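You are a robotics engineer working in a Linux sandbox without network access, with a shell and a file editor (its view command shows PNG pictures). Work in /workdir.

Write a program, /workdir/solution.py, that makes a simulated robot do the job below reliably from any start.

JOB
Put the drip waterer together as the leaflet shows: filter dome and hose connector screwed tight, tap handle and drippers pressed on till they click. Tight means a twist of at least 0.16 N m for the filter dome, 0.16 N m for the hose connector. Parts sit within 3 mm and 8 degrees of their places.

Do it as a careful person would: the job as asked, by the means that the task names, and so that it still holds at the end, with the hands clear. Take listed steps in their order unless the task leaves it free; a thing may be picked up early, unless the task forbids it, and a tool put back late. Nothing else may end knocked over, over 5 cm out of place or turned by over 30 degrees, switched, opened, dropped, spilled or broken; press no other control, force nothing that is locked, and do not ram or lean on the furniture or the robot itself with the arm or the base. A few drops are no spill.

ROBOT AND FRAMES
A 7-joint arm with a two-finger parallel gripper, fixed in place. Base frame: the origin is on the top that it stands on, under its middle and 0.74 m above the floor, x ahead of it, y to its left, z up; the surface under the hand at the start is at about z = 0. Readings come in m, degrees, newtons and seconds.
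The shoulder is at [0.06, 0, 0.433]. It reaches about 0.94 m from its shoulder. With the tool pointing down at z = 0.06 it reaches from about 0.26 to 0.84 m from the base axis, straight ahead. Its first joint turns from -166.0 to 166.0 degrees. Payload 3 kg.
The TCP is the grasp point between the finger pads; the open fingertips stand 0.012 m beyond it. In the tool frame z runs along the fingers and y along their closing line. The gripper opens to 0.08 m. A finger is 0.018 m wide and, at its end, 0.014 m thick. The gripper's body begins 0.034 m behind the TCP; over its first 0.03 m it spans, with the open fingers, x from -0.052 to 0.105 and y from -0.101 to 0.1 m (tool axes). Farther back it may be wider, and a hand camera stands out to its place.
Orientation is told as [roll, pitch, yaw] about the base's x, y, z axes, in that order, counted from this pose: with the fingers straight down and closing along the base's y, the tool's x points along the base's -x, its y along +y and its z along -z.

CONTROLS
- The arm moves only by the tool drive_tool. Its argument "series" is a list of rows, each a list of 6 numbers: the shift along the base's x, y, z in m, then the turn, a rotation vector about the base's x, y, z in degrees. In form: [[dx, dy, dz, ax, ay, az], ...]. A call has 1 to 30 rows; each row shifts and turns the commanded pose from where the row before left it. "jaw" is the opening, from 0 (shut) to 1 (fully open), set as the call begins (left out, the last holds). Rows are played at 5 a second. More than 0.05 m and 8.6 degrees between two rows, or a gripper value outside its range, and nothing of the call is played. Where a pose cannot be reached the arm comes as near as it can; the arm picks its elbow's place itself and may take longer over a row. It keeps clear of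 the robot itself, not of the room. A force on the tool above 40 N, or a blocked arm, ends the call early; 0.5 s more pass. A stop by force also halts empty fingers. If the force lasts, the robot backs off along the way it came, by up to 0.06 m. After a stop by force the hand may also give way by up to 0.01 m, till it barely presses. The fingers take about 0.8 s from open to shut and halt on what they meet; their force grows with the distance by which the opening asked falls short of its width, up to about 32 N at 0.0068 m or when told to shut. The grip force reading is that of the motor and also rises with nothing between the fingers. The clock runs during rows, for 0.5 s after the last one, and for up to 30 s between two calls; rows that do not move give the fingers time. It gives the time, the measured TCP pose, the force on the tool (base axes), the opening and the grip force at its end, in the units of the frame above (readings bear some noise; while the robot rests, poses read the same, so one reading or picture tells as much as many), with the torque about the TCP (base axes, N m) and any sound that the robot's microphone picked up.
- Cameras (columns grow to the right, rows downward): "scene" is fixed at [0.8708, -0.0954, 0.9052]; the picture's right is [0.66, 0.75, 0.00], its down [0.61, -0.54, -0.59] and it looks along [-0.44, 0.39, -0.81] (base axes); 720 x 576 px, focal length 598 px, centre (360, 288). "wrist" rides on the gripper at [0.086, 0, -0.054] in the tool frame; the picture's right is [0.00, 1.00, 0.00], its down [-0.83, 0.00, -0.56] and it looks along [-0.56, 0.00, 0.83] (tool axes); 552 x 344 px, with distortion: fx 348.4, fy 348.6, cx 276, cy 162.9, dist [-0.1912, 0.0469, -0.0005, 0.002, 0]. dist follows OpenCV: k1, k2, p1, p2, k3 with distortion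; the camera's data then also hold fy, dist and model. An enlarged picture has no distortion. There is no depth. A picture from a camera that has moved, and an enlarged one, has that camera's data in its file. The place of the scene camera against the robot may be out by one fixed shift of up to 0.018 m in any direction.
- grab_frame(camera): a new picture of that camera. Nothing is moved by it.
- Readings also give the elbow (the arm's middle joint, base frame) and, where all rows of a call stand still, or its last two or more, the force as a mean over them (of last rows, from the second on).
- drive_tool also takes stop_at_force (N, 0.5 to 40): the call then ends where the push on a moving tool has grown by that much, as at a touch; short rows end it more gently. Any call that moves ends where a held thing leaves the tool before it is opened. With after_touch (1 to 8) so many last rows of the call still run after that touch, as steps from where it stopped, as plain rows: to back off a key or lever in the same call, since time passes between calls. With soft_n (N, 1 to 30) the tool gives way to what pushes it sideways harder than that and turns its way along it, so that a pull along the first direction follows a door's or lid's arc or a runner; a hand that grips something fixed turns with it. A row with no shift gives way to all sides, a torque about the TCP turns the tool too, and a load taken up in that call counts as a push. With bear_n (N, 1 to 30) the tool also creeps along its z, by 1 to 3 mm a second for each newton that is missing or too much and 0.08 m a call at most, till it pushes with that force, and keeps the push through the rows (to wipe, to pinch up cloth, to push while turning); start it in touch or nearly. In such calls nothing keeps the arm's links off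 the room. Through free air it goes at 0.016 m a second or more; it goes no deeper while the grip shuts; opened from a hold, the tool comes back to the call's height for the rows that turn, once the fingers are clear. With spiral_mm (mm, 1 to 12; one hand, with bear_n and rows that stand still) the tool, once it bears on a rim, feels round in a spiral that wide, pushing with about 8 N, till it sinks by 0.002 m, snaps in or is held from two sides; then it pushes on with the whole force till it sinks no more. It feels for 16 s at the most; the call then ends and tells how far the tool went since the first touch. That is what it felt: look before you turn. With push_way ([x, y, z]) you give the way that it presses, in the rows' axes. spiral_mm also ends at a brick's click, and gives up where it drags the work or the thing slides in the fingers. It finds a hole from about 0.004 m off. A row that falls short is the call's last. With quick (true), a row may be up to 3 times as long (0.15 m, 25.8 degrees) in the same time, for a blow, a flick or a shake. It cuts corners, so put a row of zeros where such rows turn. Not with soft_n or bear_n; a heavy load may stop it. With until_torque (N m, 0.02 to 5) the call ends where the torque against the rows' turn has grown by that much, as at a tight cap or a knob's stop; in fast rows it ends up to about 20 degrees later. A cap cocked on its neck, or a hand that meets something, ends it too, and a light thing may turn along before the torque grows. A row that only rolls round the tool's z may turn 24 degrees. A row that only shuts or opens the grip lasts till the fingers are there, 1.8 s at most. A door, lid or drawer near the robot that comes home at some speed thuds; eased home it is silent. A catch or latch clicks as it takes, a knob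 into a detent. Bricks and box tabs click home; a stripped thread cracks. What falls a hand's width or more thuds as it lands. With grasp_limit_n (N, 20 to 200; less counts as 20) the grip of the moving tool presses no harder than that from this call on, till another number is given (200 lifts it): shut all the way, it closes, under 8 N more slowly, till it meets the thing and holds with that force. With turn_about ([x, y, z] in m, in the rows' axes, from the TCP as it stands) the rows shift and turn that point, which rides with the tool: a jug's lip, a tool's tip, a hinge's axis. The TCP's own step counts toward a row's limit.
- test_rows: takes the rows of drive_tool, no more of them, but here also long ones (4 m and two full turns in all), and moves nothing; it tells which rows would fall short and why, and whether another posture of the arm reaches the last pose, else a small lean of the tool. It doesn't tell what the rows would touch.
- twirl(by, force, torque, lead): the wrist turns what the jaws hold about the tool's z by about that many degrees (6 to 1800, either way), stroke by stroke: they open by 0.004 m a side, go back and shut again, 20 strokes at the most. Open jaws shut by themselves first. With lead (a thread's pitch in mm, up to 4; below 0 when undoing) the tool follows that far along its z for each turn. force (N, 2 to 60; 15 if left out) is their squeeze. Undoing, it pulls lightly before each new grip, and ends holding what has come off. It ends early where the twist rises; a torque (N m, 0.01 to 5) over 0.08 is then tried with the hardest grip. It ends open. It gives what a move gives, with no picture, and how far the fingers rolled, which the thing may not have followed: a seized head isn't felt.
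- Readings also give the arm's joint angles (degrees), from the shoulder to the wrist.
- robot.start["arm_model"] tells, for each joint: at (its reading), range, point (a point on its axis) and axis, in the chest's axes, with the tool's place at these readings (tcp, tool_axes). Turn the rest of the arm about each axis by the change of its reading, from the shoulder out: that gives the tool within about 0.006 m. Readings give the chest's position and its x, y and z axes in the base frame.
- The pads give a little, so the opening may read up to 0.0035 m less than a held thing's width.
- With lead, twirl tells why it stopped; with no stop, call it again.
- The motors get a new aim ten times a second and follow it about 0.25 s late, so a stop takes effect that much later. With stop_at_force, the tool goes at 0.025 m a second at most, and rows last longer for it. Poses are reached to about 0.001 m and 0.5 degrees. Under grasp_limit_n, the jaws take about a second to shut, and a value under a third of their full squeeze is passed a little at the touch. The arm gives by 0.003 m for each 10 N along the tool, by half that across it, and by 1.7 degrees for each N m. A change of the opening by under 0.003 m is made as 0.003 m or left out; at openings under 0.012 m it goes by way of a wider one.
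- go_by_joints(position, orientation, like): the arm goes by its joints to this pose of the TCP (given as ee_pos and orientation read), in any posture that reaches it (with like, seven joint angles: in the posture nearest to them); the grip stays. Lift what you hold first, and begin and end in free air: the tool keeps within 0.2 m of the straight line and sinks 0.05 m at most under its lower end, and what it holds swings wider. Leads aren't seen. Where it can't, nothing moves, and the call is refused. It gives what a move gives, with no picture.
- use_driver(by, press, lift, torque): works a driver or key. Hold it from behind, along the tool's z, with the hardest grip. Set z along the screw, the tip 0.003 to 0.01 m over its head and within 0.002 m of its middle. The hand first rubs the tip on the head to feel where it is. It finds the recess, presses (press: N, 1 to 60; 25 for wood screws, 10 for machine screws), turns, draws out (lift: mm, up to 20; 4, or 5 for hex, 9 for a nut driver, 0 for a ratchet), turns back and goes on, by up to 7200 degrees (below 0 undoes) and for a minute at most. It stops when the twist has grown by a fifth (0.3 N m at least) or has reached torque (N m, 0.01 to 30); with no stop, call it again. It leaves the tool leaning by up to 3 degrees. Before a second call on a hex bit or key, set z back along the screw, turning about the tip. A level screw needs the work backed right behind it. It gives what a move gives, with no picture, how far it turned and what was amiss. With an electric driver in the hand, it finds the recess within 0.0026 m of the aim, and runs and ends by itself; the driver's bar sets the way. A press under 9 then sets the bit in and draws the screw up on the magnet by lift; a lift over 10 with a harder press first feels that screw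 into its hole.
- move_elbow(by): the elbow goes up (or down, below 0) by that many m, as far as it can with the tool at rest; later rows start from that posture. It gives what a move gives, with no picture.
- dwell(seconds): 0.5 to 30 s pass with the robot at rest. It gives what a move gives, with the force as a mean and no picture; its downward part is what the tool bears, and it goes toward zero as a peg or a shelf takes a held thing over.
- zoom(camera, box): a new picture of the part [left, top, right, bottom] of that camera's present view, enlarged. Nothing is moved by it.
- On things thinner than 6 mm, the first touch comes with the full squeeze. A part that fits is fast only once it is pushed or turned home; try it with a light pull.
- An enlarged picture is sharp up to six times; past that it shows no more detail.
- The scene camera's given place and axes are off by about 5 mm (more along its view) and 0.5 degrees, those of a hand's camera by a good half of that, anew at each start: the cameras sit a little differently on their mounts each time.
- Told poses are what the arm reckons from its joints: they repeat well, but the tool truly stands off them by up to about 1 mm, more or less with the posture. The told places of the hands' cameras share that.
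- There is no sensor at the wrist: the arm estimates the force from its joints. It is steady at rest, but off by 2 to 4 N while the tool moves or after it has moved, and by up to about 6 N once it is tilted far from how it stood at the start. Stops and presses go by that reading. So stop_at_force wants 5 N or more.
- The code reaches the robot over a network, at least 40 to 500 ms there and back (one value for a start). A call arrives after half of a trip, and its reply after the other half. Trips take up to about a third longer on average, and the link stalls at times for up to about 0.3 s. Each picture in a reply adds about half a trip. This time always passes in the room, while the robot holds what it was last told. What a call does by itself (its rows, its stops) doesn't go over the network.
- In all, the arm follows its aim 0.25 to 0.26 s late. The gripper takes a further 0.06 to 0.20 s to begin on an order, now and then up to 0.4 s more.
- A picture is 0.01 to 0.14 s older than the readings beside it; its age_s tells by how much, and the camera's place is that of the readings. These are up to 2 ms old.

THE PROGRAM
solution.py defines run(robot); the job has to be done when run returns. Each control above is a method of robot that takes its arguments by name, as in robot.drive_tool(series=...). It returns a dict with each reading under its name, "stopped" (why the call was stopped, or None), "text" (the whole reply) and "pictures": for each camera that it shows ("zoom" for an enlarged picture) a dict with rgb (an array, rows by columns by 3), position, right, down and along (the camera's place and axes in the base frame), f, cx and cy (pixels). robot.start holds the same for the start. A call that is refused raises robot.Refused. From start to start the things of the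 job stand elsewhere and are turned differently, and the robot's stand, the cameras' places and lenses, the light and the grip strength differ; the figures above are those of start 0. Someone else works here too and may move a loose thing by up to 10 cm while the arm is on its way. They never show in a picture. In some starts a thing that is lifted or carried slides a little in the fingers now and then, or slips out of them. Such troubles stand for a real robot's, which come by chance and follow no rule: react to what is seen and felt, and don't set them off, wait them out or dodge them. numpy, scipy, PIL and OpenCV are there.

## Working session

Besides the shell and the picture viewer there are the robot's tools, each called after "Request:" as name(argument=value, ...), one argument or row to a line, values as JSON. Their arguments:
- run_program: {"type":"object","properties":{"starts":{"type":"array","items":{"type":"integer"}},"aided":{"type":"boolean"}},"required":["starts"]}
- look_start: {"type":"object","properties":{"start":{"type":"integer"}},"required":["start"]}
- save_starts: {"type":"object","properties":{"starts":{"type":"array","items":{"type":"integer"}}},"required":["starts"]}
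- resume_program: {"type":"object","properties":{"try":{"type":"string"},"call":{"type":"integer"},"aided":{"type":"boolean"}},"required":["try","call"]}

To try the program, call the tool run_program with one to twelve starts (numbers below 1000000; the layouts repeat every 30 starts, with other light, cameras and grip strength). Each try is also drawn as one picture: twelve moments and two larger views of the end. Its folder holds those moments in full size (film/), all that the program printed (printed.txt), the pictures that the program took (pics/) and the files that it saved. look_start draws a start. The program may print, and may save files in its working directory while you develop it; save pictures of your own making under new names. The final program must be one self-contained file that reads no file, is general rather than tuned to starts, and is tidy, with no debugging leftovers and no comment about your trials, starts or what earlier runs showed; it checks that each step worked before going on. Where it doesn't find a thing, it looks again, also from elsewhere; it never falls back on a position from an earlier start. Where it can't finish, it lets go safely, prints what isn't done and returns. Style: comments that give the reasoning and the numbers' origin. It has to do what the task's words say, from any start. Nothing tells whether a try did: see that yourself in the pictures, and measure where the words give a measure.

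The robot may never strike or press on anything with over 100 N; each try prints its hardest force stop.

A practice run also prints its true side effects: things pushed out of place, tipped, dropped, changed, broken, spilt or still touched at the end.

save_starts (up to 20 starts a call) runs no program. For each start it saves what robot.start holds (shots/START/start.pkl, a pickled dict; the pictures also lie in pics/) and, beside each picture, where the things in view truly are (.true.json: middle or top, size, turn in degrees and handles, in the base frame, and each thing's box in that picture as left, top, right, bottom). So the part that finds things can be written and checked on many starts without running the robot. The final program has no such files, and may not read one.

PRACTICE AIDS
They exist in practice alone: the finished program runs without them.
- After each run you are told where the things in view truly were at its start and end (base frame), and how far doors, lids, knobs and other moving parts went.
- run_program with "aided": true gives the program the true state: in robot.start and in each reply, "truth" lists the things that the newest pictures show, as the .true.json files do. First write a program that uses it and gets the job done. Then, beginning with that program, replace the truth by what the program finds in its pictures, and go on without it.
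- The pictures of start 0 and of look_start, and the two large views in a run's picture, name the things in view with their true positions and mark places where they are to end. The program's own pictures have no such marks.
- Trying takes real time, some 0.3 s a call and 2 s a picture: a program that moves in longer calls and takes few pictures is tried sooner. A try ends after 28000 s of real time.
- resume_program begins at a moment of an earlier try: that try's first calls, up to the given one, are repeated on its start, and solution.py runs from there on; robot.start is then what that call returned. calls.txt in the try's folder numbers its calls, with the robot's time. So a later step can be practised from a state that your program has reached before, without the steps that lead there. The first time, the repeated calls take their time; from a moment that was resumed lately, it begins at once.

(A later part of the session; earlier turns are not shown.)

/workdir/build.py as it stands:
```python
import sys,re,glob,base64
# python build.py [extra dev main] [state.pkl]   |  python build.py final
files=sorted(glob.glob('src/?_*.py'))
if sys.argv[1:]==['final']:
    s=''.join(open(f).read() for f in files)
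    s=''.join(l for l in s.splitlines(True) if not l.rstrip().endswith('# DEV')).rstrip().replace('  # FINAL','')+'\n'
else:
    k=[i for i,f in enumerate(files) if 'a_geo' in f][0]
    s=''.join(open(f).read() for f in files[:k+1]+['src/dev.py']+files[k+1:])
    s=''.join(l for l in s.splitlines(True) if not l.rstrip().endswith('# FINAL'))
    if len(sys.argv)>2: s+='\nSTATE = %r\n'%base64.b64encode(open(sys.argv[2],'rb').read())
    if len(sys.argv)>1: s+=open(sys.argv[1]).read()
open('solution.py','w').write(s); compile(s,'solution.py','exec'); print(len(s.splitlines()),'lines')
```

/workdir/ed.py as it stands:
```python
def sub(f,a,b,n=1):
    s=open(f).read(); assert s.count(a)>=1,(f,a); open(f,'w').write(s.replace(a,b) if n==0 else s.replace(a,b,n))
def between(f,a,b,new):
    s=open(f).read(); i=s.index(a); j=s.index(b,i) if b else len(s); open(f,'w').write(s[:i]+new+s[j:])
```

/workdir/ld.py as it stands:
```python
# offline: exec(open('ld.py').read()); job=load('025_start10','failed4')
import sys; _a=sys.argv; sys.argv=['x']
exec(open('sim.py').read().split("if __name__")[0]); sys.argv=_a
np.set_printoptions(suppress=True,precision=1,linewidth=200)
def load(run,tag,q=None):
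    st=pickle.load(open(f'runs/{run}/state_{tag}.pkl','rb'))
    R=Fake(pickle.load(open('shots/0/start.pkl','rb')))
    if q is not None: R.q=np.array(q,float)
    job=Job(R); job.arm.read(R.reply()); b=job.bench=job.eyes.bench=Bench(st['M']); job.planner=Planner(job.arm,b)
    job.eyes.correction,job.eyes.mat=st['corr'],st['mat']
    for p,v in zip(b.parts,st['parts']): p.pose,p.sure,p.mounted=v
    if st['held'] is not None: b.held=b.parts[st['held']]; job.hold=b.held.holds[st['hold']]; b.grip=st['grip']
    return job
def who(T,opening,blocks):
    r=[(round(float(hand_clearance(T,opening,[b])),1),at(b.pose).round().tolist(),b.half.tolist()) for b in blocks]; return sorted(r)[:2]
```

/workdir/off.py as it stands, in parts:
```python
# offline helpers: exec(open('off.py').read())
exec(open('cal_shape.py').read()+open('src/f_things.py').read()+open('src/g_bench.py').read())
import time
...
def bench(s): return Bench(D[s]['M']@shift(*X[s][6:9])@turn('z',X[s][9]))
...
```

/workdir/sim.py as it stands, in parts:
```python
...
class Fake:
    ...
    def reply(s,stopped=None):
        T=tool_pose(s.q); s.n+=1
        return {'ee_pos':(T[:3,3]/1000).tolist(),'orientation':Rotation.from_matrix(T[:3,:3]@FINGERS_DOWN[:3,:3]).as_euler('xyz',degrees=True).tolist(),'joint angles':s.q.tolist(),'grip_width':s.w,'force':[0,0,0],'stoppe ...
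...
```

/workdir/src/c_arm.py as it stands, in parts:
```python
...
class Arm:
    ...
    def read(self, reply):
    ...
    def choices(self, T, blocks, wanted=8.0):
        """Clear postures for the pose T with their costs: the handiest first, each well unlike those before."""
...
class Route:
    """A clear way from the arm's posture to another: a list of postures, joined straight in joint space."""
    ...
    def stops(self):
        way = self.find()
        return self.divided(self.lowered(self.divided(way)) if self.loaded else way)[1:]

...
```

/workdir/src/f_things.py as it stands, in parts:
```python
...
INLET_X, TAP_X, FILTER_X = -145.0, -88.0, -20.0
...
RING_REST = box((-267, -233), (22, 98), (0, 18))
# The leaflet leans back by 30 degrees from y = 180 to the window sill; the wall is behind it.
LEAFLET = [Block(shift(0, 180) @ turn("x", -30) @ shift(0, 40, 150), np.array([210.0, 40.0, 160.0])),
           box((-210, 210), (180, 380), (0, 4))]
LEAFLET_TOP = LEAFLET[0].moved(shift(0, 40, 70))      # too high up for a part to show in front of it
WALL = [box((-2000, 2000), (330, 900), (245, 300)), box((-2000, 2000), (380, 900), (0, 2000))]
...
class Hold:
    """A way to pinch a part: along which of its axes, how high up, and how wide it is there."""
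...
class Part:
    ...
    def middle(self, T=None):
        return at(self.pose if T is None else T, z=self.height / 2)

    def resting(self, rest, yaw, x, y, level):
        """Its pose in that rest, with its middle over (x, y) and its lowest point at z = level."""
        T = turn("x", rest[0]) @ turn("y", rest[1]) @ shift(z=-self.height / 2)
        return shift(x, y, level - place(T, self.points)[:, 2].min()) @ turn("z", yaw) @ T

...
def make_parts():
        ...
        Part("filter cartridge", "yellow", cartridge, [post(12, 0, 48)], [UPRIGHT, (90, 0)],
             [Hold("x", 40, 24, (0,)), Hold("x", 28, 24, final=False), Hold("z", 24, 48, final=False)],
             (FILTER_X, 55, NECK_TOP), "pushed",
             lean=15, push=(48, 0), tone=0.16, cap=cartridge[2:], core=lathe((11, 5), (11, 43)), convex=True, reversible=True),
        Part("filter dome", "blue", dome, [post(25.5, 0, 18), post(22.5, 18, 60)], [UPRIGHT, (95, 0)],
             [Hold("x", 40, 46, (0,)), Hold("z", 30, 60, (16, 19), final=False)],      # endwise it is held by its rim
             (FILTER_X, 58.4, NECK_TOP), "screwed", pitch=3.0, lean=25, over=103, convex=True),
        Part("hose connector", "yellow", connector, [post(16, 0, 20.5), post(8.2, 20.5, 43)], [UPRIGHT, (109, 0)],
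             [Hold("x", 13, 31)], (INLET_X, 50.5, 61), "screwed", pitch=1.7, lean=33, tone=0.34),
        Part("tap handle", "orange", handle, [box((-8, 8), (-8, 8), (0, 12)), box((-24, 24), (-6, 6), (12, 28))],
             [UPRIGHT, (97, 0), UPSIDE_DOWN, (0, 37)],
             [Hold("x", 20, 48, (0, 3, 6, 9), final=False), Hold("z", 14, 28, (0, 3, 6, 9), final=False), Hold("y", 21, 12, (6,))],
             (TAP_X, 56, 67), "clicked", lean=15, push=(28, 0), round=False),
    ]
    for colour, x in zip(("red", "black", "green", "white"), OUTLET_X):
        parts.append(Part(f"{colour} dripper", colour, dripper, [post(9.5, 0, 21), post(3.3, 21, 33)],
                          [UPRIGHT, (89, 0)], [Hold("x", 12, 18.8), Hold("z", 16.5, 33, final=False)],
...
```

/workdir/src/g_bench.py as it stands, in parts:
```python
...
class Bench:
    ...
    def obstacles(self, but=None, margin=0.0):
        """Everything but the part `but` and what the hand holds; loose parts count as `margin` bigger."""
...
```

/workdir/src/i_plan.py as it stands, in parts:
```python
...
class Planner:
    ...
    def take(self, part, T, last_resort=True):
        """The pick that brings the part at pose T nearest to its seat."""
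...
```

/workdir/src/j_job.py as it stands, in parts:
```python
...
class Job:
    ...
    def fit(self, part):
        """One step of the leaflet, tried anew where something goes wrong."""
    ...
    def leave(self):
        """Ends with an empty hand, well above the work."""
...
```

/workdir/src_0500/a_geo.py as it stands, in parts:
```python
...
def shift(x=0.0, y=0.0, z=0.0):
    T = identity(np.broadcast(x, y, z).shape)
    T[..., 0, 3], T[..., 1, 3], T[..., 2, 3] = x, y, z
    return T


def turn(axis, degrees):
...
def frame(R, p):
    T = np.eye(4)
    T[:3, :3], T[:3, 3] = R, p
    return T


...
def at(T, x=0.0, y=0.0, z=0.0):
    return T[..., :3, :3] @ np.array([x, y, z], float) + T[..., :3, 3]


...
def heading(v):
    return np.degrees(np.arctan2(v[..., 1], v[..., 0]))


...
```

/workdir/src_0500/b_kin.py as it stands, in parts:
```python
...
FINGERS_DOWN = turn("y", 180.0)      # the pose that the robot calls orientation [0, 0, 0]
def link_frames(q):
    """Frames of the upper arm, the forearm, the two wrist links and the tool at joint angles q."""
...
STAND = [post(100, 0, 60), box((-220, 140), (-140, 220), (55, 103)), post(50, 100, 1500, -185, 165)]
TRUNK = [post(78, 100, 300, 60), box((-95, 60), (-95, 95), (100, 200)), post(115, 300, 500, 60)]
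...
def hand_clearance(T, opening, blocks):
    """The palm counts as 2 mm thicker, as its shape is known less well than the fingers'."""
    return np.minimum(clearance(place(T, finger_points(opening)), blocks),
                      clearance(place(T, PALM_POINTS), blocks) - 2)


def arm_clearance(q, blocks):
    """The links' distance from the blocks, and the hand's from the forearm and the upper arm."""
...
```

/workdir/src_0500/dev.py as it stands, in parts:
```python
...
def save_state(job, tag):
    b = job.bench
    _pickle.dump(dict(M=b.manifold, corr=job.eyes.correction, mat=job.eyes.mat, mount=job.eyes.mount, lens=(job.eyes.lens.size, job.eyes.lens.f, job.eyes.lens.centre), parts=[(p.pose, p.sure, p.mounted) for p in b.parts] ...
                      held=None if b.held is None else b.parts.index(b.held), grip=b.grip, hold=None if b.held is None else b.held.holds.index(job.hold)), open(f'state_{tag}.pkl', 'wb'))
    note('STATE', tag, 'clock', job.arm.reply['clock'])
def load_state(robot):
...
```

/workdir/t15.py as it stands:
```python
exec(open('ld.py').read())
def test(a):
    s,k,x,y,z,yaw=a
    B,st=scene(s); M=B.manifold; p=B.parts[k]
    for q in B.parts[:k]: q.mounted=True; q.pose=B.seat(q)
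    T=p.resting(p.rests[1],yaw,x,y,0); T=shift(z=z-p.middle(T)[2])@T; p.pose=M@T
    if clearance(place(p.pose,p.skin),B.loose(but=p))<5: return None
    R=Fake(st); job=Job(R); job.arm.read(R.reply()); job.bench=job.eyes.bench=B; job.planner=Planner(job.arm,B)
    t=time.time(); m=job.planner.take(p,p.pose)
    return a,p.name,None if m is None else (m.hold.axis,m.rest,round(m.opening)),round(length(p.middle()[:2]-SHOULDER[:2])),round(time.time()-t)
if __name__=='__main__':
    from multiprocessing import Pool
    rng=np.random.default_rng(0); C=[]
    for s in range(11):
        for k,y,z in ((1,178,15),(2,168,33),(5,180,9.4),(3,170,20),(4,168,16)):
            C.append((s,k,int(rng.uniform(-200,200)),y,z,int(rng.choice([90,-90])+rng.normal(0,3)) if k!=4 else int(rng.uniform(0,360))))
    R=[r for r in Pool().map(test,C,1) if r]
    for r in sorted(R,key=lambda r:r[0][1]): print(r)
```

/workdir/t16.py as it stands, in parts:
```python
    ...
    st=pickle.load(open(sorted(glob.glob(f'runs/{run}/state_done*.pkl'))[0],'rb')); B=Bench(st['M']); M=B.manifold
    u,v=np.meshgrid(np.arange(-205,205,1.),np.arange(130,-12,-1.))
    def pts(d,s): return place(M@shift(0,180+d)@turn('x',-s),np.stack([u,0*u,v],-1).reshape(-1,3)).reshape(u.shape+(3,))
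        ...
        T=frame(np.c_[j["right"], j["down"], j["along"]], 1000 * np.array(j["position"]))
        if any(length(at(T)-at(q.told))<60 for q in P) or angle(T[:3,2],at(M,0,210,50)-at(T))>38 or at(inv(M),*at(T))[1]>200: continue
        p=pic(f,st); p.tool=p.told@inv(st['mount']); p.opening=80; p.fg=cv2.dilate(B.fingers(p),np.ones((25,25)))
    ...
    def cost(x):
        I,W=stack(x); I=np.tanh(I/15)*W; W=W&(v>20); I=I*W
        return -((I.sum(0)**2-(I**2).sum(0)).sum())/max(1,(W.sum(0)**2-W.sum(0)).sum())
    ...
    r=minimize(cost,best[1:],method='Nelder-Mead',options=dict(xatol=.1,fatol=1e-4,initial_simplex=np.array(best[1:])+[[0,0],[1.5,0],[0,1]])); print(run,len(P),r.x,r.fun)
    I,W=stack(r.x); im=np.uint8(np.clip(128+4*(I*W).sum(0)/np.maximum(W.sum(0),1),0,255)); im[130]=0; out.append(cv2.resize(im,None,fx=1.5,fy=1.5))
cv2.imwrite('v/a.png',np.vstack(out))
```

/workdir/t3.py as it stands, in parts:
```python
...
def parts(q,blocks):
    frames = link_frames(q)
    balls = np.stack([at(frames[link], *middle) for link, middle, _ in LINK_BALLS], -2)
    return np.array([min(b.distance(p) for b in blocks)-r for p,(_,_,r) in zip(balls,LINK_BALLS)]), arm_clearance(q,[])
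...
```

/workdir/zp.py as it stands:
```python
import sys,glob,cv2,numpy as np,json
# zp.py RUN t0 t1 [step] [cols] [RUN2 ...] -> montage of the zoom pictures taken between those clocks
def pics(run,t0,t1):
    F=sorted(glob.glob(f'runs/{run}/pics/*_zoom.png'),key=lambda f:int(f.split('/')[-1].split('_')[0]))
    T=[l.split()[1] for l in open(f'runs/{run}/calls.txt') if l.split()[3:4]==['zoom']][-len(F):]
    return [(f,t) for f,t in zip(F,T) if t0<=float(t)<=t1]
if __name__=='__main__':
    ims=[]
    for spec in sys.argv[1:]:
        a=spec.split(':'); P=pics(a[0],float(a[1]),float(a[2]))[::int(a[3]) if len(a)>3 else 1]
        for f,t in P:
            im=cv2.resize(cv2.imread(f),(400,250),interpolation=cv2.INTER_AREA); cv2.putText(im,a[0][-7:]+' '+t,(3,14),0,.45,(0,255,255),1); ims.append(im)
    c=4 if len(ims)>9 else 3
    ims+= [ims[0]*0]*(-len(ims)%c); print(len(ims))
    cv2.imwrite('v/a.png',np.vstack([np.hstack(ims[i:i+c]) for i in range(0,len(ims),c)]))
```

```bash
cd /workdir && sed -e 's/np.arange(130,-12,-1.)/np.arange(330,-12,-1.)/; s/im\[130\]=0/im[330]=0; im[30]=0/; s/fx=1.5,fy=1.5/fx=1.2,fy=1.2/; s/np.vstack(out)/np.hstack(out[:3])/; s/W=W&(v>20)/W=W\&(v>20)\&(v<290)/; s/at(M,0,210,50)/at(M,0,240,120)/; s/>38 or/>45 or/' t16.py > t17.py && python t17.py
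```

```text
027_start62 9 [-0.87 28.26] -0.34123930096044097
027_start61 10 [-0.55 28.34] -0.3754251123212777
027_start67 8 [-0.04 27.76] -0.49956545730637125
026_start41 6 [ 0.96 26.98] -0.2561133979091593
027_start69 11 [-1.05 28.42] -0.18299583969655273
```

View /workdir/v/a.png

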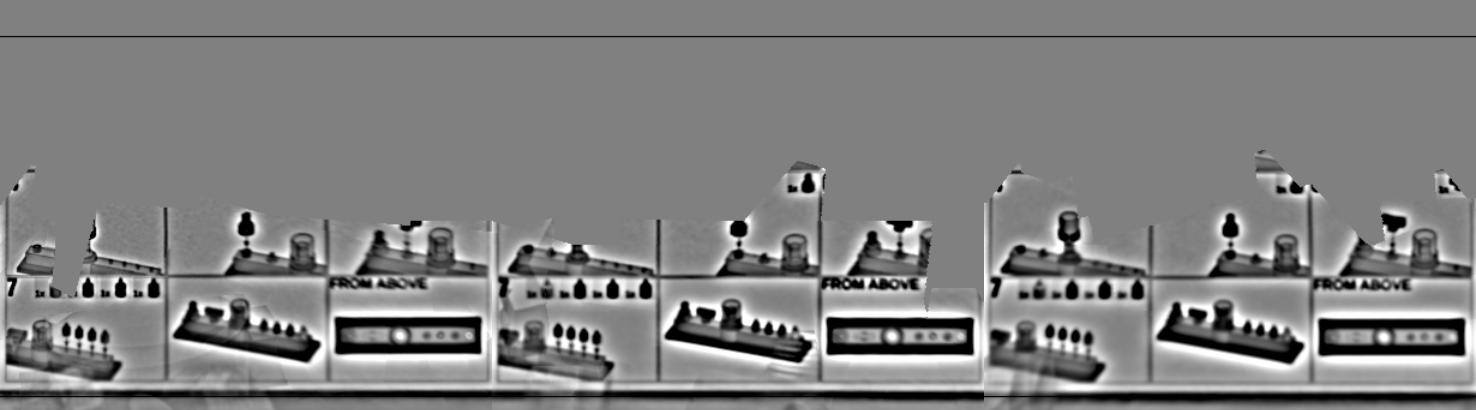

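```bash
cd /workdir && python - <<'E'
from ed import *
sub('src/f_things.py','leans back by 30 degrees','leans back by 28 degrees')
sub('src/f_things.py','turn("x", -30) @ shift(0, 40, 150)','turn("x", -28) @ shift(0, 40, 150)')
sub('src/f_things.py','shift(0, 40, 70))','shift(0, 37, 70))')
sub('src/f_things.py','''[Hold("x", 13, 31)], (INLET_X, 50.5, 61), "screwed", pitch=1.7''','''[Hold("x", 13, 31), Hold("z", 21.5, 43, (3, 6), final=False)],
             (INLET_X, 50.5, 61), "screwed", pitch=1.7''')
sub('t15.py','((1,178,15),(2,168,33),(5,180,9.4),(3,170,20),(4,168,16))','((1,176,18.3),(2,168,33),(5,176.9,14.4),(3,170,20),(6,177.5,14))')
sub('t15.py','''    for r in sorted(R,key=lambda r:r[0][1]): print(r)''','''    for k in range(9): print([(r[2] and (r[2][0],r[2][2]),r[4]) for r in R if r[0][1]==k])''')
E
OMP_NUM_THREADS=1 python t15.py
```

```text
[]
[(('z', 62), 4), (('z', 62), 4), (('z', 62), 3), (('z', 62), 3), (('z', 62), 4), (('z', 62), 3), (('z', 62), 3), (('z', 62), 3), (('z', 62), 4), (('z', 62), 3)]
[(('z', 74), 1), (('z', 74), 1), (('z', 74), 0), (('z', 74), 0), (('z', 74), 1), (('z', 74), 0), (('z', 74), 0), (('z', 74), 0), (('z', 74), 0), (('z', 74), 0), (('z', 74), 0)]
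[(None, 18), (('x', 49), 15), (None, 19), (None, 15), (None, 21), (None, 19), (None, 16), (None, 18), (None, 20), (None, 17)]
[]
[(('z', 39), 8), (('z', 39), 9), (('z', 47), 1), (('z', 47), 1), (('z', 39), 9), (('z', 39), 8), (('z', 39), 7), (('z', 39), 8), (('z', 39), 8), (('z', 47), 1)]
[(('z', 39), 7), (('z', 39), 9), (('z', 39), 8), (('z', 39), 9), (('z', 39), 8), (('z', 39), 8), (('z', 39), 7), (('z', 39), 8), (('z', 39), 8), (('z', 47), 1), (('z', 39), 6)]
[]
[]
```

```bash
cd /workdir && python - <<'E'
from ed import *
sub('src/f_things.py','''[Hold("x", 13, 31), Hold("z", 21.5, 43, (3, 6), final=False)],
             (INLET_X, 50.5, 61), "screwed", pitch=1.7''','''[Hold("x", 13, 31)], (INLET_X, 50.5, 61), "screwed", pitch=1.7''')
E
cat m3.py cn.py; python cn.py 027_start67 failed2; python cn.py 027_start62 failed1; grep -n "TROUBLE drop" -A3 runs/027_start67/log.txt | sed -n 6,9p | cut -c1-60; grep -n " 225.7 " runs/027_start67/calls.txt;  grep -n " 261.5 " runs/027_start62/calls.txt; head -3 runs/027_start62/calls.txt
```

```text
def run(robot):
    job = load_state(robot); part = job.bench.parts[1]; arm = job.arm
    job.fetch(part)
    move = job.planner.put(part, job.bench.grip, job.hold, UPRIGHT)
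    arm.travel(move.start, job.bench.obstacles())
    arm.slide(shift(z=5) @ arm.pose @ turn("y", 45))
    job.let_go(50); arm.wait(2); part.sure = 0
    pics = job.eyes.locate(part)
    for k, p in enumerate(pics): keep('loc', p)
    h = heading(part.pose[:3, 2])
    for az in (0, 180, 90, 45, 135):
        if job.eyes.face(part.middle(), 170, h + az + np.array([-10, 0, 10]), [35, 45, 56]):
            keep('end %d' % az, job.eyes.snap(part.middle(), 90))
    save_state(job, 'lying')
import sys,re
# cn.py RUN TAG -> call number at that saved state
run,tag=sys.argv[1:3]
t=[float(l.split()[-1]) for l in open(f'runs/{run}/log.txt') if l.startswith(f'STATE {tag} ')][-1]
L=open(f'runs/{run}/calls.txt').read().splitlines()
print(t); print('\n'.join(l[:100] for l in L if re.search(r'\b%s\b'%re.escape('%.1f'%t),l)))
457.8
380 457.8 s drive_tool
674.0
433 674.0 s drive_tool
194:TROUBLE drop
195-   . 225.7 drive [0.0, 0.0, 0.0, 0.0, 0.0, 0.0] {'jaw': 
196-   . 226.8 drive [0.0, 0.0, 0.0, 0.0, 0.0, 0.0] {'stop_a
197-   . 228.9 go_by dq 0.7  [532.3, 110.4, 201.8] [2.8, 6.5
187:187 225.7 s drive_tool
178:178 261.5 s drive_tool
1 3.2 s go_by_joints
2 4.3 s drive_tool
3 4.8 s zoom
```

```bash
cd /workdir && cat > m5.py <<'E'

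def run(robot):
    job = load_state(robot)
    part = next(p for p in job.bench.parts if not p.mounted)
    job.fit(part)
    save_state(job, 'end')
    job.leave()
E
python build.py m5.py runs/027_start67/state_failed2.pkl
```

```text
2025 lines
```

Request:
resume_program(
  try="027_start67",
  call=380,
)

```text
start 67: the program ran to its end; ended at 812 s after 226 calls; force stops 0; side effects: none; picture: runs/028_start67/film.png
truly, at the start (base frame, m): sealing ring middle [0.622, 0.099, 0.021], turned -135.0 degrees; filter cartridge middle [0.682, 0.059, 0.032], turned -121.0 degrees; filter dome middle [0.671, 0.17, 0.038], turned 5.0 degrees; hose connector middle [0.325, 0.143, 0.013], turned -132.0 degrees; tap handle middle [0.456, 0.248, 0.015], turned -44.0 degrees; red dripper middle [0.254, -0.327, 0.018], turned 44.0 degrees; black dripper middle [0.101, -0.267, 0.018], turned 35.0 degrees; green dripper middle [0.376, -0.273, 0.018], turned 176.0 degrees; white dripper middle [0.173, -0.29, 0.018], turned 65.0 degrees; drip manifold middle [0.403, -0.035, 0.039], turned -135.0 degrees; watering board middle [0.407, -0.039, 0.009], turned -135.0 degrees; waterer leaflet middle [0.598, -0.23, 0.134], turned -135.0 degrees
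truly, at the end (base frame, m): sealing ring middle [0.418, -0.02, 0.056], turned 152.0 degrees; filter dome middle [0.417, -0.021, 0.088], turned -142.0 degrees; hose connector middle [0.325, 0.144, 0.013], turned -129.0 degrees; tap handle middle [0.455, 0.25, 0.014], turned -40.0 degrees; red dripper middle [0.255, -0.326, 0.018], turned 44.0 degrees; black dripper middle [0.102, -0.267, 0.018], turned 35.0 degrees; green dripper middle [0.376, -0.273, 0.018], turned 176.0 degrees; white dripper middle [0.174, -0.289, 0.018], turned 65.0 degrees; drip manifold middle [0.403, -0.035, 0.039], turned -135.0 degrees; watering board middle [0.407, -0.039, 0.009], turned -135.0 degrees; waterer leaflet middle [0.598, -0.23, 0.134], turned -135.0 degrees
things have moved round the filter dome; trying again
```

```bash
cd /workdir && grep -v '^   \.' runs/028_start67/log.txt | cut -c1-170 | head -48; python build.py m5.py runs/027_start62/state_failed1.pkl
```

```text
   moved: filter dome [544.56, 74.87, 113.28] [649.21, -29.41, 24.44] 0.83
   guess filter dome 0.81 [0.73, 0.42] [645.46, -25.64, 30.89] 93.1
   guess filter dome 0.8 [0.78, 0.61] [645.2, -25.4, 31.8] 92.55
   guess filter dome 0.77 [0.17, 0.33] [638.43, -31.41, 26.32] 80.9
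   guess filter dome 0.75 [0.41, 0.24] [645.49, -29.17, 22.79] 83.04
   guess filter dome 0.73 [0.18, 0.26] [640.11, -24.4, 37.9] 8.41
   guess filter dome 0.88 [0.27, 0.26] [640.64, -25.24, 39.17] 50.5
   guess filter dome 0.87 [0.77, 0.61] [645.21, -25.35, 31.85] 92.54
   guess filter dome 0.87 [0.56, 0.65] [645.0, -25.75, 31.58] 95.01
   guess filter dome 0.85 [0.37, 0.39] [639.87, -28.21, 33.31] 77.21
   guess filter dome 0.85 [0.61, 0.37] [643.53, -23.95, 33.72] 89.63
   free 1.1 1.13
located filter dome [645.2, -25.4, 31.8] tilt 92.55 heading 39.57
take filter dome z (95, 0) 2.55 1.29
recheck [0.76, 0.64, 0.68] [0.36, 0.67, 0.46, -4.82, -3.33, -0.1]
pick error [0.36, -0.35, -0.32, -0.03, 0.15, 0.18]
in hand filter dome 0.74 [-1.41, 0.3, 0.62, 0.0, 0.0, 0.0]
in hand filter dome 0.73 [0.06, 0.14, -0.56, -0.0, 0.01, 0.0]
put 8.42 95.0
   guess filter dome 0.87 [0.65, 0.79] [588.58, -32.2, 31.38] 94.66
   guess filter dome 0.78 [0.29, 0.39] [588.36, -38.58, 32.09] 95.12
   guess filter dome 0.71 [0.04, 0.14] [586.06, -38.89, 37.94] 0.02
   guess filter dome 0.66 [0.13, 0.13] [589.17, -38.76, 32.63] 94.62
   guess filter dome 0.64 [0.13, 0.15] [586.9, -33.69, 32.59] 96.19
   guess filter dome 0.94 [0.64, 0.78] [588.6, -32.27, 31.39] 94.21
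   guess filter dome 0.9 [0.29, 0.33] [590.37, -36.55, 29.91] 82.67
   guess filter dome 0.87 [0.24, 0.32] [586.8, -34.25, 35.28] 45.61
   guess filter dome 0.86 [0.27, 0.35] [591.1, -35.76, 29.25] 81.7
   guess filter dome 0.85 [0.61, 0.63] [587.98, -32.97, 32.5] 97.69
   free 1.15 1.18
located filter dome [588.58, -32.2, 31.38] tilt 94.66 heading 92.75
take filter dome x (0, 0) 38.66 2.04
recheck [0.62, 0.79, 0.36] [-0.19, -1.04, -0.03, -0.19, -1.2, 0.02]
TROUBLE things have moved round the filter dome
   guess filter dome 0.86 [0.61, 0.82] [589.07, -33.9, 30.99] 94.54
   guess filter dome 0.78 [0.26, 0.36] [588.61, -40.22, 31.7] 97.78
   guess filter dome 0.7 [0.07, 0.17] [584.11, -36.53, 37.92] 0.02
   guess filter dome 0.66 [0.13, 0.06] [589.55, -35.61, 32.16] 93.35
   guess filter dome 0.64 [0.09, 0.15] [586.67, -33.0, 32.44] 95.57
   guess filter dome 0.9 [0.67, 0.77] [588.89, -33.57, 31.3] 93.41
   guess filter dome 0.9 [0.29, 0.49] [585.0, -34.41, 38.95] 45.8
   guess filter dome 0.89 [0.71, 0.6] [586.68, -34.82, 34.27] 89.81
   guess filter dome 0.87 [0.33, 0.44] [583.52, -36.12, 38.83] 117.06
   guess filter dome 0.87 [0.29, 0.41] [586.76, -39.87, 35.43] 61.8
   free 1.14 1.17
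located filter dome [589.07, -33.9, 30.99] tilt 94.54 heading 93.41
take filter dome x (0, 0) 38.54 2.16
recheck [0.61, 0.83, 0.35] [-0.88, 0.71, 0.35, -0.68, 0.21, -0.51]
2025 lines
```

Request:
resume_program(
  try="027_start62",
  call=433,
)

```text
start 62: the program ran to its end; ended at 875 s after 123 calls; force stops 0; side effects: none; picture: runs/029_start62/film.png
truly, at the start (base frame, m): sealing ring middle [0.37, -0.09, 0.021], turned -90.0 degrees; filter cartridge middle [0.45, -0.215, 0.032], turned -161.0 degrees; filter dome middle [0.319, 0.043, 0.038], turned -179.0 degrees; hose connector middle [0.06, -0.255, 0.013], turned -83.0 degrees; tap handle middle [0.171, -0.257, 0.016], turned 150.0 degrees; red dripper middle [0.262, -0.705, 0.018], turned -123.0 degrees; black dripper middle [0.448, -0.664, 0.018], turned 24.0 degrees; green dripper middle [0.464, -0.573, 0.018], turned -70.0 degrees; white dripper middle [0.3, -0.651, 0.018], turned -48.0 degrees; drip manifold middle [0.31, -0.34, 0.039], turned -90.0 degrees; watering board middle [0.315, -0.34, 0.009], turned -90.0 degrees
truly, at the end (base frame, m): sealing ring middle [0.311, -0.321, 0.057], turned -156.0 degrees; filter cartridge middle [0.31, -0.32, 0.078], turned 124.0 degrees; filter dome middle [0.319, 0.043, 0.038], turned -179.0 degrees; hose connector middle [0.06, -0.255, 0.013], turned -83.0 degrees; tap handle middle [0.171, -0.257, 0.016], turned 150.0 degrees; red dripper middle [0.259, -0.702, 0.018], turned 138.0 degrees; black dripper middle [0.446, -0.661, 0.018], turned 123.0 degrees; green dripper middle [0.46, -0.574, 0.018], turned -168.0 degrees; white dripper middle [0.297, -0.654, 0.018], turned -146.0 degrees; drip manifold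 middle [0.31, -0.34, 0.039], turned -90.0 degrees; watering board middle [0.315, -0.34, 0.009], turned -90.0 degrees; waterer leaflet middle [0.586, -0.34, 0.134], turned -90.0 degrees
truly, parts that move: right window sash turns from 0 (shut) to 80 (open) degrees: 0 at the start, 0 to 0 on the way, 0 at the end
```

```bash
cd /workdir; for d in runs/02[0-4]_* runs/026_*; do echo -n "$d: "; awk '/slipped|left the tool|TROUBLE/{exit} /moved:/{printf "%s %s; ", $2, $3}' $d/log.txt; echo; done 2>/dev/null | cut -c1-150; grep -h "^seat " runs/02[167]_*/log.txt | awk '{print $(NF-1)}' | sort -n | awk '{a[NR]=$1} END{print NR, a[1], a[int(NR*.02)], a[int(NR*.05)], a[int(NR*.1)], a[int(NR*.5)]}'; python -m pyflakes --version 2>&1 | head -1; grep -n "least_squares\|field(" src/?_*.py
```

```text
runs/020_start0: 
runs/020_start1: filter cartridge; 
runs/021_start0: 
runs/021_start2: filter cartridge; 
runs/021_start3: 
runs/021_start4: filter cartridge; 
runs/021_start5: filter cartridge; 
runs/021_start6: filter cartridge; 
runs/022_start4: filter cartridge; 
runs/022_start5: filter cartridge; tap handle; 
runs/022_start6: filter cartridge; 
runs/022_start7: filter cartridge; 
runs/022_start8: filter cartridge; 
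runs/022_start9: filter cartridge; 
runs/023_start7: 
runs/024_start7: filter cartridge; filter cartridge; 
runs/026_start30: filter cartridge; 
runs/026_start33: filter cartridge; 
runs/026_start34: filter cartridge; 
runs/026_start39: 
runs/026_start40: red dripper; 
runs/026_start41: filter cartridge; 
150 0.66 0.77 0.78 0.85 0.98
python3.13: No module named pyflakes
src/a_geo.py:7:from scipy.optimize import least_squares
```

```bash
cd /workdir && cat tb.py; grep -h "TROUBLE" runs/026_*/log.txt runs/027_*/log.txt | sed 's/the \(red\|black\|green\|white\) dripper/DRIPPER/' | sort | uniq -c | sort -rn
```

```text
import sys,re,itertools
# tb.py RUN... -> chaos/trouble story, repeats folded
for run in sys.argv[1:]:
    ev=[];t=0
    for l in open(f'runs/{run}/log.txt'):
        if l.startswith('   . '): t=float(l.split()[1])
        elif l.startswith(('CHAOS','TROUBLE','FAILED','STATE done')):
            l=l.strip()
            if l=='TROUBLE drop': continue
            l=re.sub(r'\.\d+','',l).replace('TROUBLE the ','').replace('TROUBLE ','').replace('STATE ','').replace(', ',',')
            l=re.sub(r' clock.*','',l); l=re.sub(r'(sealing|filter|hose|tap) ','',l); l=l.replace(' dripper','').replace('arm was stopped on its way: ','')[:48]
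            ev.append((l,t))
    print(run+':',' | '.join(f'{k}@{g[0][1]:.0f}'+(f' x{len(g)}' if len(g)>1 else '') for k,g in ((k,list(g)) for k,g in itertools.groupby(ev,lambda e:e[0]))))
     35 TROUBLE drop
     15 TROUBLE the arm was stopped on its way: the held thing left the tool; the commanded pose is now the measured one
     11 TROUBLE DRIPPER can't be reached
      8 TROUBLE the filter dome is nowhere to be seen
      8 TROUBLE the filter cartridge is nowhere to be seen
      4 TROUBLE go_by_joints was refused: it found no way there; nothing moved
      2 TROUBLE things have moved round DRIPPER
      2 TROUBLE the fingers met something before the hose connector
      1 TROUBLE things have moved round the tap handle
      1 TROUBLE the spot for the hose connector is no longer free
      1 TROUBLE the filter dome does not go on
      1 TROUBLE the filter cartridge does not sit right
```

```bash
cd /workdir && grep -n -B3 -A2 "refused" runs/026_*/log.txt runs/027_*/log.txt | cut -c1-170; python tb.py 026_start30 026_start33 026_start34 026_start40 027_start69 | cut -c1-700
```

```text
runs/027_start61/log.txt-563-   . 701.7 go_by dq 3.6  [140.2, 367.0, 241.1] [-24.9, 20.5, -128.9] F [-0.9, 0.1, 0.1] T [-0.1, -0.08, -0.04] w 44.6 0.1  
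runs/027_start61/log.txt-564-   . 703.5 go_by dq 1.0  [224.7, 249.4, 153.3] [-20.8, -4.2, -165.3] F [-0.8, -0.3, 0.4] T [-0.07, 0.04, -0.04] w 44.6 0.1  
runs/027_start61/log.txt-565-   . 705.3 go_by dq 1.9  [237.1, 156.3, 108.7] [-12.6, -21.2, 156.7] F [1.0, -1.4, 0.0] T [0.04, 0.15, 0.01] w 44.6 0.1  
runs/027_start61/log.txt:566:TROUBLE go_by_joints was refused: it found no way there; nothing moved
runs/027_start61/log.txt-567-   . 706.5 drive [0.0, 0.0, 0.0, 0.0, 0.0, 0.0] {'stop_at_force': 25} [237.2, 156.4, 108.7] [-12.6, -21.1, 156.8] F [0.8, -1.4, 0.1] T [0.04,
runs/027_start61/log.txt-568-   . 708.1 go_by dq 0.4  [312.1, 52.7, 124.3] [-0.1, 0.1, 149.9] F [-0.2, 0.5, -1.4] T [-0.1, -0.01, -0.03] w 44.6 0.1  
--
runs/027_start61/log.txt-580-   . 718.6 go_by dq 2.8  [279.9, 67.8, 105.1] [-12.6, -3.3, -165.2] F [-0.1, 2.6, 0.0] T [-0.38, -0.01, 0.0] w 44.6 0.1  
runs/027_start61/log.txt-581-   . 720.3 go_by dq 2.5  [299.2, 79.3, 123.3] [-23.0, -14.8, 151.2] F [-2.2, 0.2, 0.3] T [-0.17, -0.19, -0.07] w 44.6 0.0  
runs/027_start61/log.txt-582-   . 722.1 go_by dq 2.1  [365.5, 53.6, 184.8] [-29.1, -32.4, 110.2] F [-2.1, 0.7, -0.2] T [-0.17, -0.1, -0.24] w 44.6 0.0  
runs/027_start61/log.txt:583:TROUBLE go_by_joints was refused: it found no way there; nothing moved
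runs/027_start61/log.txt-584-   . 723.3 drive [0.0, 0.0, 0.0, 0.0, 0.0, 0.0] {'stop_at_force': 25} [365.4, 53.8, 184.7] [-29.2, -32.4, 110.4] F [-1.9, 0.7, -0.2] T [-0.17
runs/027_start61/log.txt-585-   . 725.0 go_by dq 3.0  [306.8, 69.8, 127.8] [-14.5, -23.0, 121.6] F [0.2, 0.6, -0.5] T [-0.16, -0.01, -0.09] w 44.6 0.0  
--
runs/027_start61/log.txt-599-   . 739.5 go_by dq 2.4  [344.0, 42.6, 118.0] [-7.3, -0.2, 174.1] F [-0.2, -1.2, -0.5] T [0.09, 0.0, -0.05] w 44.6 0.1  
runs/027_start61/log.txt-600-   . 741.5 go_by dq 0.8  [406.5, -16.6, 145.1] [-14.7, -10.1, 108.2] F [-0.4, -0.3, 0.0] T [-0.06, -0.12, -0.05] w 44.6 0.1  
runs/027_start61/log.txt-601-   . 743.5 go_by dq 3.6  [462.6, -141.5, 222.1] [-10.8, -29.6, 41.3] F [0.9, 0.8, 1.1] T [-0.1, 0.16, -0.09] w 44.6 0.0  
runs/027_start61/log.txt:602:TROUBLE go_by_joints was refused: it found no way there; nothing moved
runs/027_start61/log.txt-603-   . 744.7 drive [0.0, 0.0, 0.0, 0.0, 0.0, 0.0] {'stop_at_force': 25} [462.7, -141.5, 222.2] [-10.9, -29.5, 41.5] F [1.0, 0.8, 1.1] T [-0.1, 
runs/027_start61/log.txt-604-   . 746.5 go_by dq 2.6  [414.3, -35.3, 156.5] [-10.1, -15.5, 77.9] F [-0.5, 0.3, 0.1] T [-0.12, -0.12, -0.04] w 44.6 0.2  
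--
runs/027_start61/log.txt-618-   . 761.3 go_by dq 1.5  [388.7, 37.8, 124.9] [-13.4, 2.9, 167.6] F [-0.8, 0.6, 0.1] T [-0.14, -0.09, -0.01] w 44.6 0.1  
runs/027_start61/log.txt-619-   . 763.4 go_by dq 5.4  [483.1, -62.7, 172.9] [-26.9, -17.8, 98.1] F [-0.7, 0.4, -0.1] T [-0.06, -0.08, -0.09] w 44.6 0.0  
runs/027_start61/log.txt-620-   . 765.5 go_by dq 2.0  [516.5, -262.4, 285.8] [-8.2, -52.9, 21.7] F [1.4, -0.7, 0.4] T [0.08, 0.07, 0.05] w 44.6 0.1  
runs/027_start61/log.txt:621:TROUBLE go_by_joints was refused: it found no way there; nothing moved
runs/027_start61/log.txt-622-   . 766.7 drive [0.0, 0.0, 0.0, 0.0, 0.0, 0.0] {'stop_at_force': 25} [516.8, -262.2, 286.0] [-8.3, -52.9, 21.8] F [1.4, -0.7, 0.2] T [0.1, 0
runs/027_start61/log.txt-623-   . 768.5 go_by dq 3.6  [483.3, -83.2, 180.0] [-16.5, -27.6, 67.8] F [-1.1, 1.7, 2.7] T [-0.19, -0.02, -0.13] w 44.6 0.1  
026_start30: done1@95 | the held thing left the tool; the commanded pose@126 | done2@296 | done3@497 | done4@774 | done5@888 | done6@1006 | done7@1154 | done8@1322 | done9@1470
026_start33: done1@104 | done2@166 | done3@374 | the held thing left the tool; the commanded pose@507 x2 | done4@829 | done5@945 | done6@1064 | the held thing left the tool; the commanded pose@1097 x2 | done7@1223 | done8@1306 | done9@1389
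026_start34: done1@116 | done2@189 | dome does not go on@265 | done3@492 | spot for the connector is no longer free@532 | done4@779 | done5@945 | done6@1119 | done7@1234 | done8@1396 | the held thing left the tool; the commanded pose@1435 | done9@1549
026_start40: done1@114 | done2@190 | done3@403 | done4@715 | done5@857 | done6@926 | done7@1017 | done8@1110 | done9@1221
027_start69: CHAOS ring [-76,18,102] 0@76 | done1@186 | CHAOS cartridge [-178,-0,114] 0@210 | done2@406 | CHAOS dome [-198,53,99] 0@432 | done3@667 | CHAOS connector [1,-98,66] 0@739 | done4@933 | CHAOS handle [110,-89,77] 0@1034 | done5@1131 | things have moved round the red@1146 | CHAOS red [317,-84,63] 27@1175 | done6@1276 | CHAOS black [151,-67,69] 44@1307 | done7@1359 | CHAOS green [93,-101,54] 8@1424 | done8@1536 | CHAOS white [262,-74,74] 47@1567 | done9@1667
```

```bash
cd /workdir && sed -n 552,650p runs/027_start61/log.txt | grep -v "guess\|drive\|free" | cut -c1-100 | head -70
```

```text
   . 695.3 go_by dq 0.7  [305.5, 79.6, 123.9] [0.1, 0.0, -120.1] F [-1.3, 1.6, -0.5] T [-0.17, -0.11
located hose connector [295.33, 62.52, 21.41] tilt 107.58 heading -104.63
take hose connector x (0, 0) 31.58 4.6
   . 701.7 go_by dq 3.6  [140.2, 367.0, 241.1] [-24.9, 20.5, -128.9] F [-0.9, 0.1, 0.1] T [-0.1, -0.
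   . 703.5 go_by dq 1.0  [224.7, 249.4, 153.3] [-20.8, -4.2, -165.3] F [-0.8, -0.3, 0.4] T [-0.07, 0
   . 705.3 go_by dq 1.9  [237.1, 156.3, 108.7] [-12.6, -21.2, 156.7] F [1.0, -1.4, 0.0] T [0.04, 0.1
TROUBLE go_by_joints was refused: it found no way there; nothing moved
   . 708.1 go_by dq 0.4  [312.1, 52.7, 124.3] [-0.1, 0.1, 149.9] F [-0.2, 0.5, -1.4] T [-0.1, -0.01,
   . 712.8 go_by dq 0.4  [305.6, 79.0, 124.0] [-0.2, 0.2, -120.0] F [0.1, -0.5, 1.0] T [0.05, 0.0, 0
located hose connector [295.22, 62.42, 21.58] tilt 107.53 heading -104.75
take hose connector x (0, 0) 31.53 4.95
   . 718.6 go_by dq 2.8  [279.9, 67.8, 105.1] [-12.6, -3.3, -165.2] F [-0.1, 2.6, 0.0] T [-0.38, -0.
   . 720.3 go_by dq 2.5  [299.2, 79.3, 123.3] [-23.0, -14.8, 151.2] F [-2.2, 0.2, 0.3] T [-0.17, -0.
   . 722.1 go_by dq 2.1  [365.5, 53.6, 184.8] [-29.1, -32.4, 110.2] F [-2.1, 0.7, -0.2] T [-0.17, -0
TROUBLE go_by_joints was refused: it found no way there; nothing moved
   . 725.0 go_by dq 3.0  [306.8, 69.8, 127.8] [-14.5, -23.0, 121.6] F [0.2, 0.6, -0.5] T [-0.16, -0.
   . 726.6 go_by dq 1.3  [289.0, 53.7, 108.7] [-4.9, -11.5, 135.3] F [-1.7, 1.5, -0.1] T [-0.35, -0.
   . 728.2 go_by dq 1.3  [311.7, 52.6, 124.8] [-0.1, 0.0, 150.2] F [-0.6, -0.5, 1.0] T [0.03, -0.14,
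   . 733.0 go_by dq 1.8  [305.1, 79.2, 124.5] [-0.1, 0.1, -119.9] F [1.6, 0.1, -1.4] T [-0.06, 0.02,
located hose connector [295.02, 62.31, 21.23] tilt 107.48 heading -104.61
take hose connector x (0, 0) 31.48 4.71
   . 739.5 go_by dq 2.4  [344.0, 42.6, 118.0] [-7.3, -0.2, 174.1] F [-0.2, -1.2, -0.5] T [0.09, 0.0,
   . 741.5 go_by dq 0.8  [406.5, -16.6, 145.1] [-14.7, -10.1, 108.2] F [-0.4, -0.3, 0.0] T [-0.06, -
   . 743.5 go_by dq 3.6  [462.6, -141.5, 222.1] [-10.8, -29.6, 41.3] F [0.9, 0.8, 1.1] T [-0.1, 0.16
TROUBLE go_by_joints was refused: it found no way there; nothing moved
   . 746.5 go_by dq 2.6  [414.3, -35.3, 156.5] [-10.1, -15.5, 77.9] F [-0.5, 0.3, 0.1] T [-0.12, -0.
   . 748.2 go_by dq 1.7  [355.5, 21.9, 127.0] [-5.8, -5.3, 114.1] F [1.1, -1.4, 2.0] T [0.06, 0.04, 
   . 749.9 go_by dq 0.9  [312.0, 52.5, 124.3] [-0.2, 0.0, 150.3] F [0.1, 0.5, 0.3] T [-0.15, -0.1, -
   . 754.6 go_by dq 1.5  [304.7, 79.1, 124.1] [0.0, 0.3, -119.8] F [-0.2, -1.5, 0.6] T [0.12, 0.02, 
located hose connector [295.17, 62.46, 21.44] tilt 107.48 heading -104.68
take hose connector x (0, 0) 31.48 4.92
   . 761.3 go_by dq 1.5  [388.7, 37.8, 124.9] [-13.4, 2.9, 167.6] F [-0.8, 0.6, 0.1] T [-0.14, -0.09
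   . 763.4 go_by dq 5.4  [483.1, -62.7, 172.9] [-26.9, -17.8, 98.1] F [-0.7, 0.4, -0.1] T [-0.06, -0
   . 765.5 go_by dq 2.0  [516.5, -262.4, 285.8] [-8.2, -52.9, 21.7] F [1.4, -0.7, 0.4] T [0.08, 0.07
TROUBLE go_by_joints was refused: it found no way there; nothing moved
   . 768.5 go_by dq 3.6  [483.3, -83.2, 180.0] [-16.5, -27.6, 67.8] F [-1.1, 1.7, 2.7] T [-0.19, -0.
   . 770.4 go_by dq 0.6  [395.2, 12.9, 131.3] [-10.7, -8.5, 108.6] F [-0.1, 0.2, 1.7] T [-0.2, -0.05
   . 772.1 go_by dq 1.3  [311.4, 52.2, 123.9] [0.1, 0.4, 150.2] F [0.0, 0.1, 2.3] T [-0.01, -0.02, -
   . 776.7 go_by dq 2.6  [305.3, 79.1, 124.2] [-0.2, 0.0, -119.8] F [0.7, -2.1, -0.2] T [0.1, 0.1, 0
located hose connector [295.32, 62.38, 21.57] tilt 107.53 heading -104.76
take hose connector x (0, 0) 35.53 5.21
   . 782.1 go_by dq 2.2  [351.4, 12.6, 115.7] [8.1, -9.6, -159.6] F [-0.4, -1.5, -1.1] T [-0.03, 0.0
   . 784.1 go_by dq 3.2  [332.9, -29.6, 120.0] [11.3, -16.0, 160.0] F [-0.4, -1.5, -0.8] T [0.07, 0.
   . 786.1 go_by dq 3.4  [315.0, -3.6, 126.8] [5.8, -23.8, 122.6] F [-1.7, -2.2, -0.1] T [0.11, -0.1
   . 788.0 go_by dq 0.9  [359.9, 51.6, 145.3] [-7.5, -36.8, 91.3] F [-2.2, 0.7, -1.3] T [-0.15, -0.2
   . 789.2 go_by dq 2.4  [289.9, 43.8, 122.2] [0.1, -35.4, 75.1] F [0.3, -1.2, 0.7] T [-0.03, 0.03, 
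   . 790.6 go_by dq 0.1  [290.9, 44.6, 61.5] [0.0, -35.5, 75.1] F [-1.4, -0.1, 1.2] T [-0.18, -0.15,
   . 791.8 dwell  {'seconds': 0.5} [290.8, 44.6, 61.7] [0.0, -35.5, 75.1] F [-1.3, -0.1, 1.1] T [-0.
recheck [0.79, 0.78, 0.82] [0.31, -0.49, 0.36, 3.86, 5.96, 1.25]
pick error [-0.2, 0.48, 0.01, -0.02, 0.04, -0.13]
   . 800.2 dwell  {'seconds': 0.5} [295.9, 66.8, 48.8] [8.4, -37.5, 71.6] F [0.5, 0.3, 0.4] T [-0.3,
```

```bash
cd /workdir && cat > t18.py <<'E'
exec(open('ld.py').read())
job=load('027_start61','done3'); B=job.bench; p=B.parts[3]; arm=job.arm
T=p.resting((107.5,0),0,295.3,62.5,0); T=shift(295.3,62.5,21.4)@turn('z',-104.6-heading(T[:3,2]))@shift(*-p.middle(T))@T; p.pose=T; p.sure=1
tool=frame(Rotation.from_euler('xyz',[0.1,0,-120.1],degrees=True).as_matrix()@FINGERS_DOWN[:3,:3],[305.5,79.6,123.9])
q0=next(arm.choices(tool,B.obstacles()))[0]; arm.robot.q=q0; arm.read(arm.robot.reply()); print(q0)
for whim in (0,.4,.8,1.2):
    job.planner.whim=whim; m=job.planner.take(p,p.pose); arm.opening=m.opening; print('cost',round(m.cost,2))
    for q in Route(arm,m.start,B.obstacles(),18).stops():
        F=link_frames(q); print('  ',q.round(),at(F[-1]).round(),'wrist',at(F[2]).round(),'elbow',at(F[1]).round(),arm_clearance(q,STAND).round(),arm_clearance(q,TRUNK).round(),hand_clearance(F[-1],45,TRUNK).round())
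E
OMP_NUM_THREADS=1 python t18.py; python - <<'E'
import pickle
s=pickle.load(open('/workdir/shots/0/start.pkl','rb')); print([j['range'] for j in s['arm_model']['joints']] if 'joints' in s['arm_model'] else s['arm_model'])
E
```

```text
[ 34.2  15.8   3.4 164.1  93.6  -1.   64. ]
cost 4.65
   [ 38.  19. -10. 165. 101.  15. -17.] [275.  62.  99.] wrist [271. 109. 319.] elbow [209.  98. 706.] 55.0 9.0 39.0
   [ 41.  22. -23. 166. 108.  31. -99.] [269.  56.  88.] wrist [280.  63. 312.] elbow [221. 100. 699.] 55.0 1.0 23.0
   [  45.   24.  -36.  167.  116.   47. -180.] [292.  49.  91.] wrist [284.  16. 313.] elbow [230. 101. 693.] 55.0 -3.0 30.0
   [  43.   33.  -32.  163.  120.   52. -183.] [292.  49.  61.] wrist [288.  15. 283.] elbow [260. 126. 659.] 55.0 4.0 30.0
cost 4.88
   [ 38.  19. -10. 165. 101.  15. -17.] [275.  62.  99.] wrist [271. 109. 319.] elbow [209.  98. 706.] 55.0 9.0 39.0
   [ 41.  22. -23. 166. 108.  31. -99.] [269.  56.  88.] wrist [280.  63. 312.] elbow [221. 100. 699.] 55.0 1.0 23.0
   [  45.   24.  -36.  167.  116.   47. -180.] [292.  49.  91.] wrist [284.  16. 313.] elbow [230. 101. 693.] 55.0 -3.0 30.0
   [  43.   33.  -32.  163.  120.   52. -183.] [292.  49.  61.] wrist [288.  15. 283.] elbow [260. 126. 659.] 55.0 4.0 30.0
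cost 4.93
   [ 38.  19.  -9. 165. 101.  15. -17.] [274.  63.  97.] wrist [271. 110. 318.] elbow [210.  99. 705.] 55.0 9.0 39.0
   [ 41.  22. -22. 166. 109.  31. -99.] [268.  58.  86.] wrist [281.  64. 310.] elbow [223. 102. 697.] 55.0 2.0 23.0
   [  45.   25.  -35.  166.  116.   47. -180.] [292.  50.  88.] wrist [284.  18. 311.] elbow [232. 105. 690.] 55.0 -2.0 30.0
   [  43.   34.  -32.  163.  121.   52. -183.] [292.  50.  58.] wrist [289.  17. 280.] elbow [261. 128. 656.] 55.0 5.0 30.0
cost 4.96
   [ 37.  18.  -8. 165. 101.  12. -17.] [281.  62. 104.] wrist [271. 114. 323.] elbow [205.  95. 710.] 55.0 11.0 37.0
   [ 40.  19. -19. 166. 109.  26. -98.] [275.  56.  95.] wrist [281.  74. 319.] elbow [215.  93. 705.] 55.0 6.0 29.0
   [  42.   21.  -30.  166.  117.   39. -179.] [292.  50.  95.] wrist [286.  33. 319.] elbow [221.  90. 702.] 55.0 3.0 30.0
   [  41.   30.  -28.  163.  122.   44. -183.] [292.  50.  65.] wrist [291.  32. 289.] elbow [252. 115. 671.] 55.0 9.0 30.0
{'at': [82.76, 7.73, -0.72, 137.9, 0.18, 34.28, 81.9], 'range': [[-164.0, 164.0], [-99.0, 99.0], [-164.0, 164.0], [6.0, 174.0], [-164.0, 164.0], [-33.0, 179.0], [-209.0, 119.0]], 'point': [[0.06, 0.0, 0.0], [0.06, 0.0, 0.0], [0.0654, 0.0422, 0.3132], [0.0767, 0.1231, 0.3021], [0.1165, 0.4052, 0.0316], [0.1165, 0.4052, 0.0316], [0.1289, 0.4925, -0.0752]], 'axis': [[0.0, 0.0, 1.0], [-0.992, 0.126, 0.0], [0.017, 0.1335, 0.9909], [-0.9904, 0.1383, -0.0017], [0.0795, 0.5588, -0.8255], [-0.99, 0.1409, 0.0001], [0.0001, 0.0014, -1.0]], 'slides': [False, False, False, False, False, False, False], 'tcp': [0.129, 0.4926, -0.1752], 'tool_axes': [[-1.0, 0.0, -0.0001], [0.0, 1.0, 0.0014], [0.0001, 0.0014, -1.0]]}
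```

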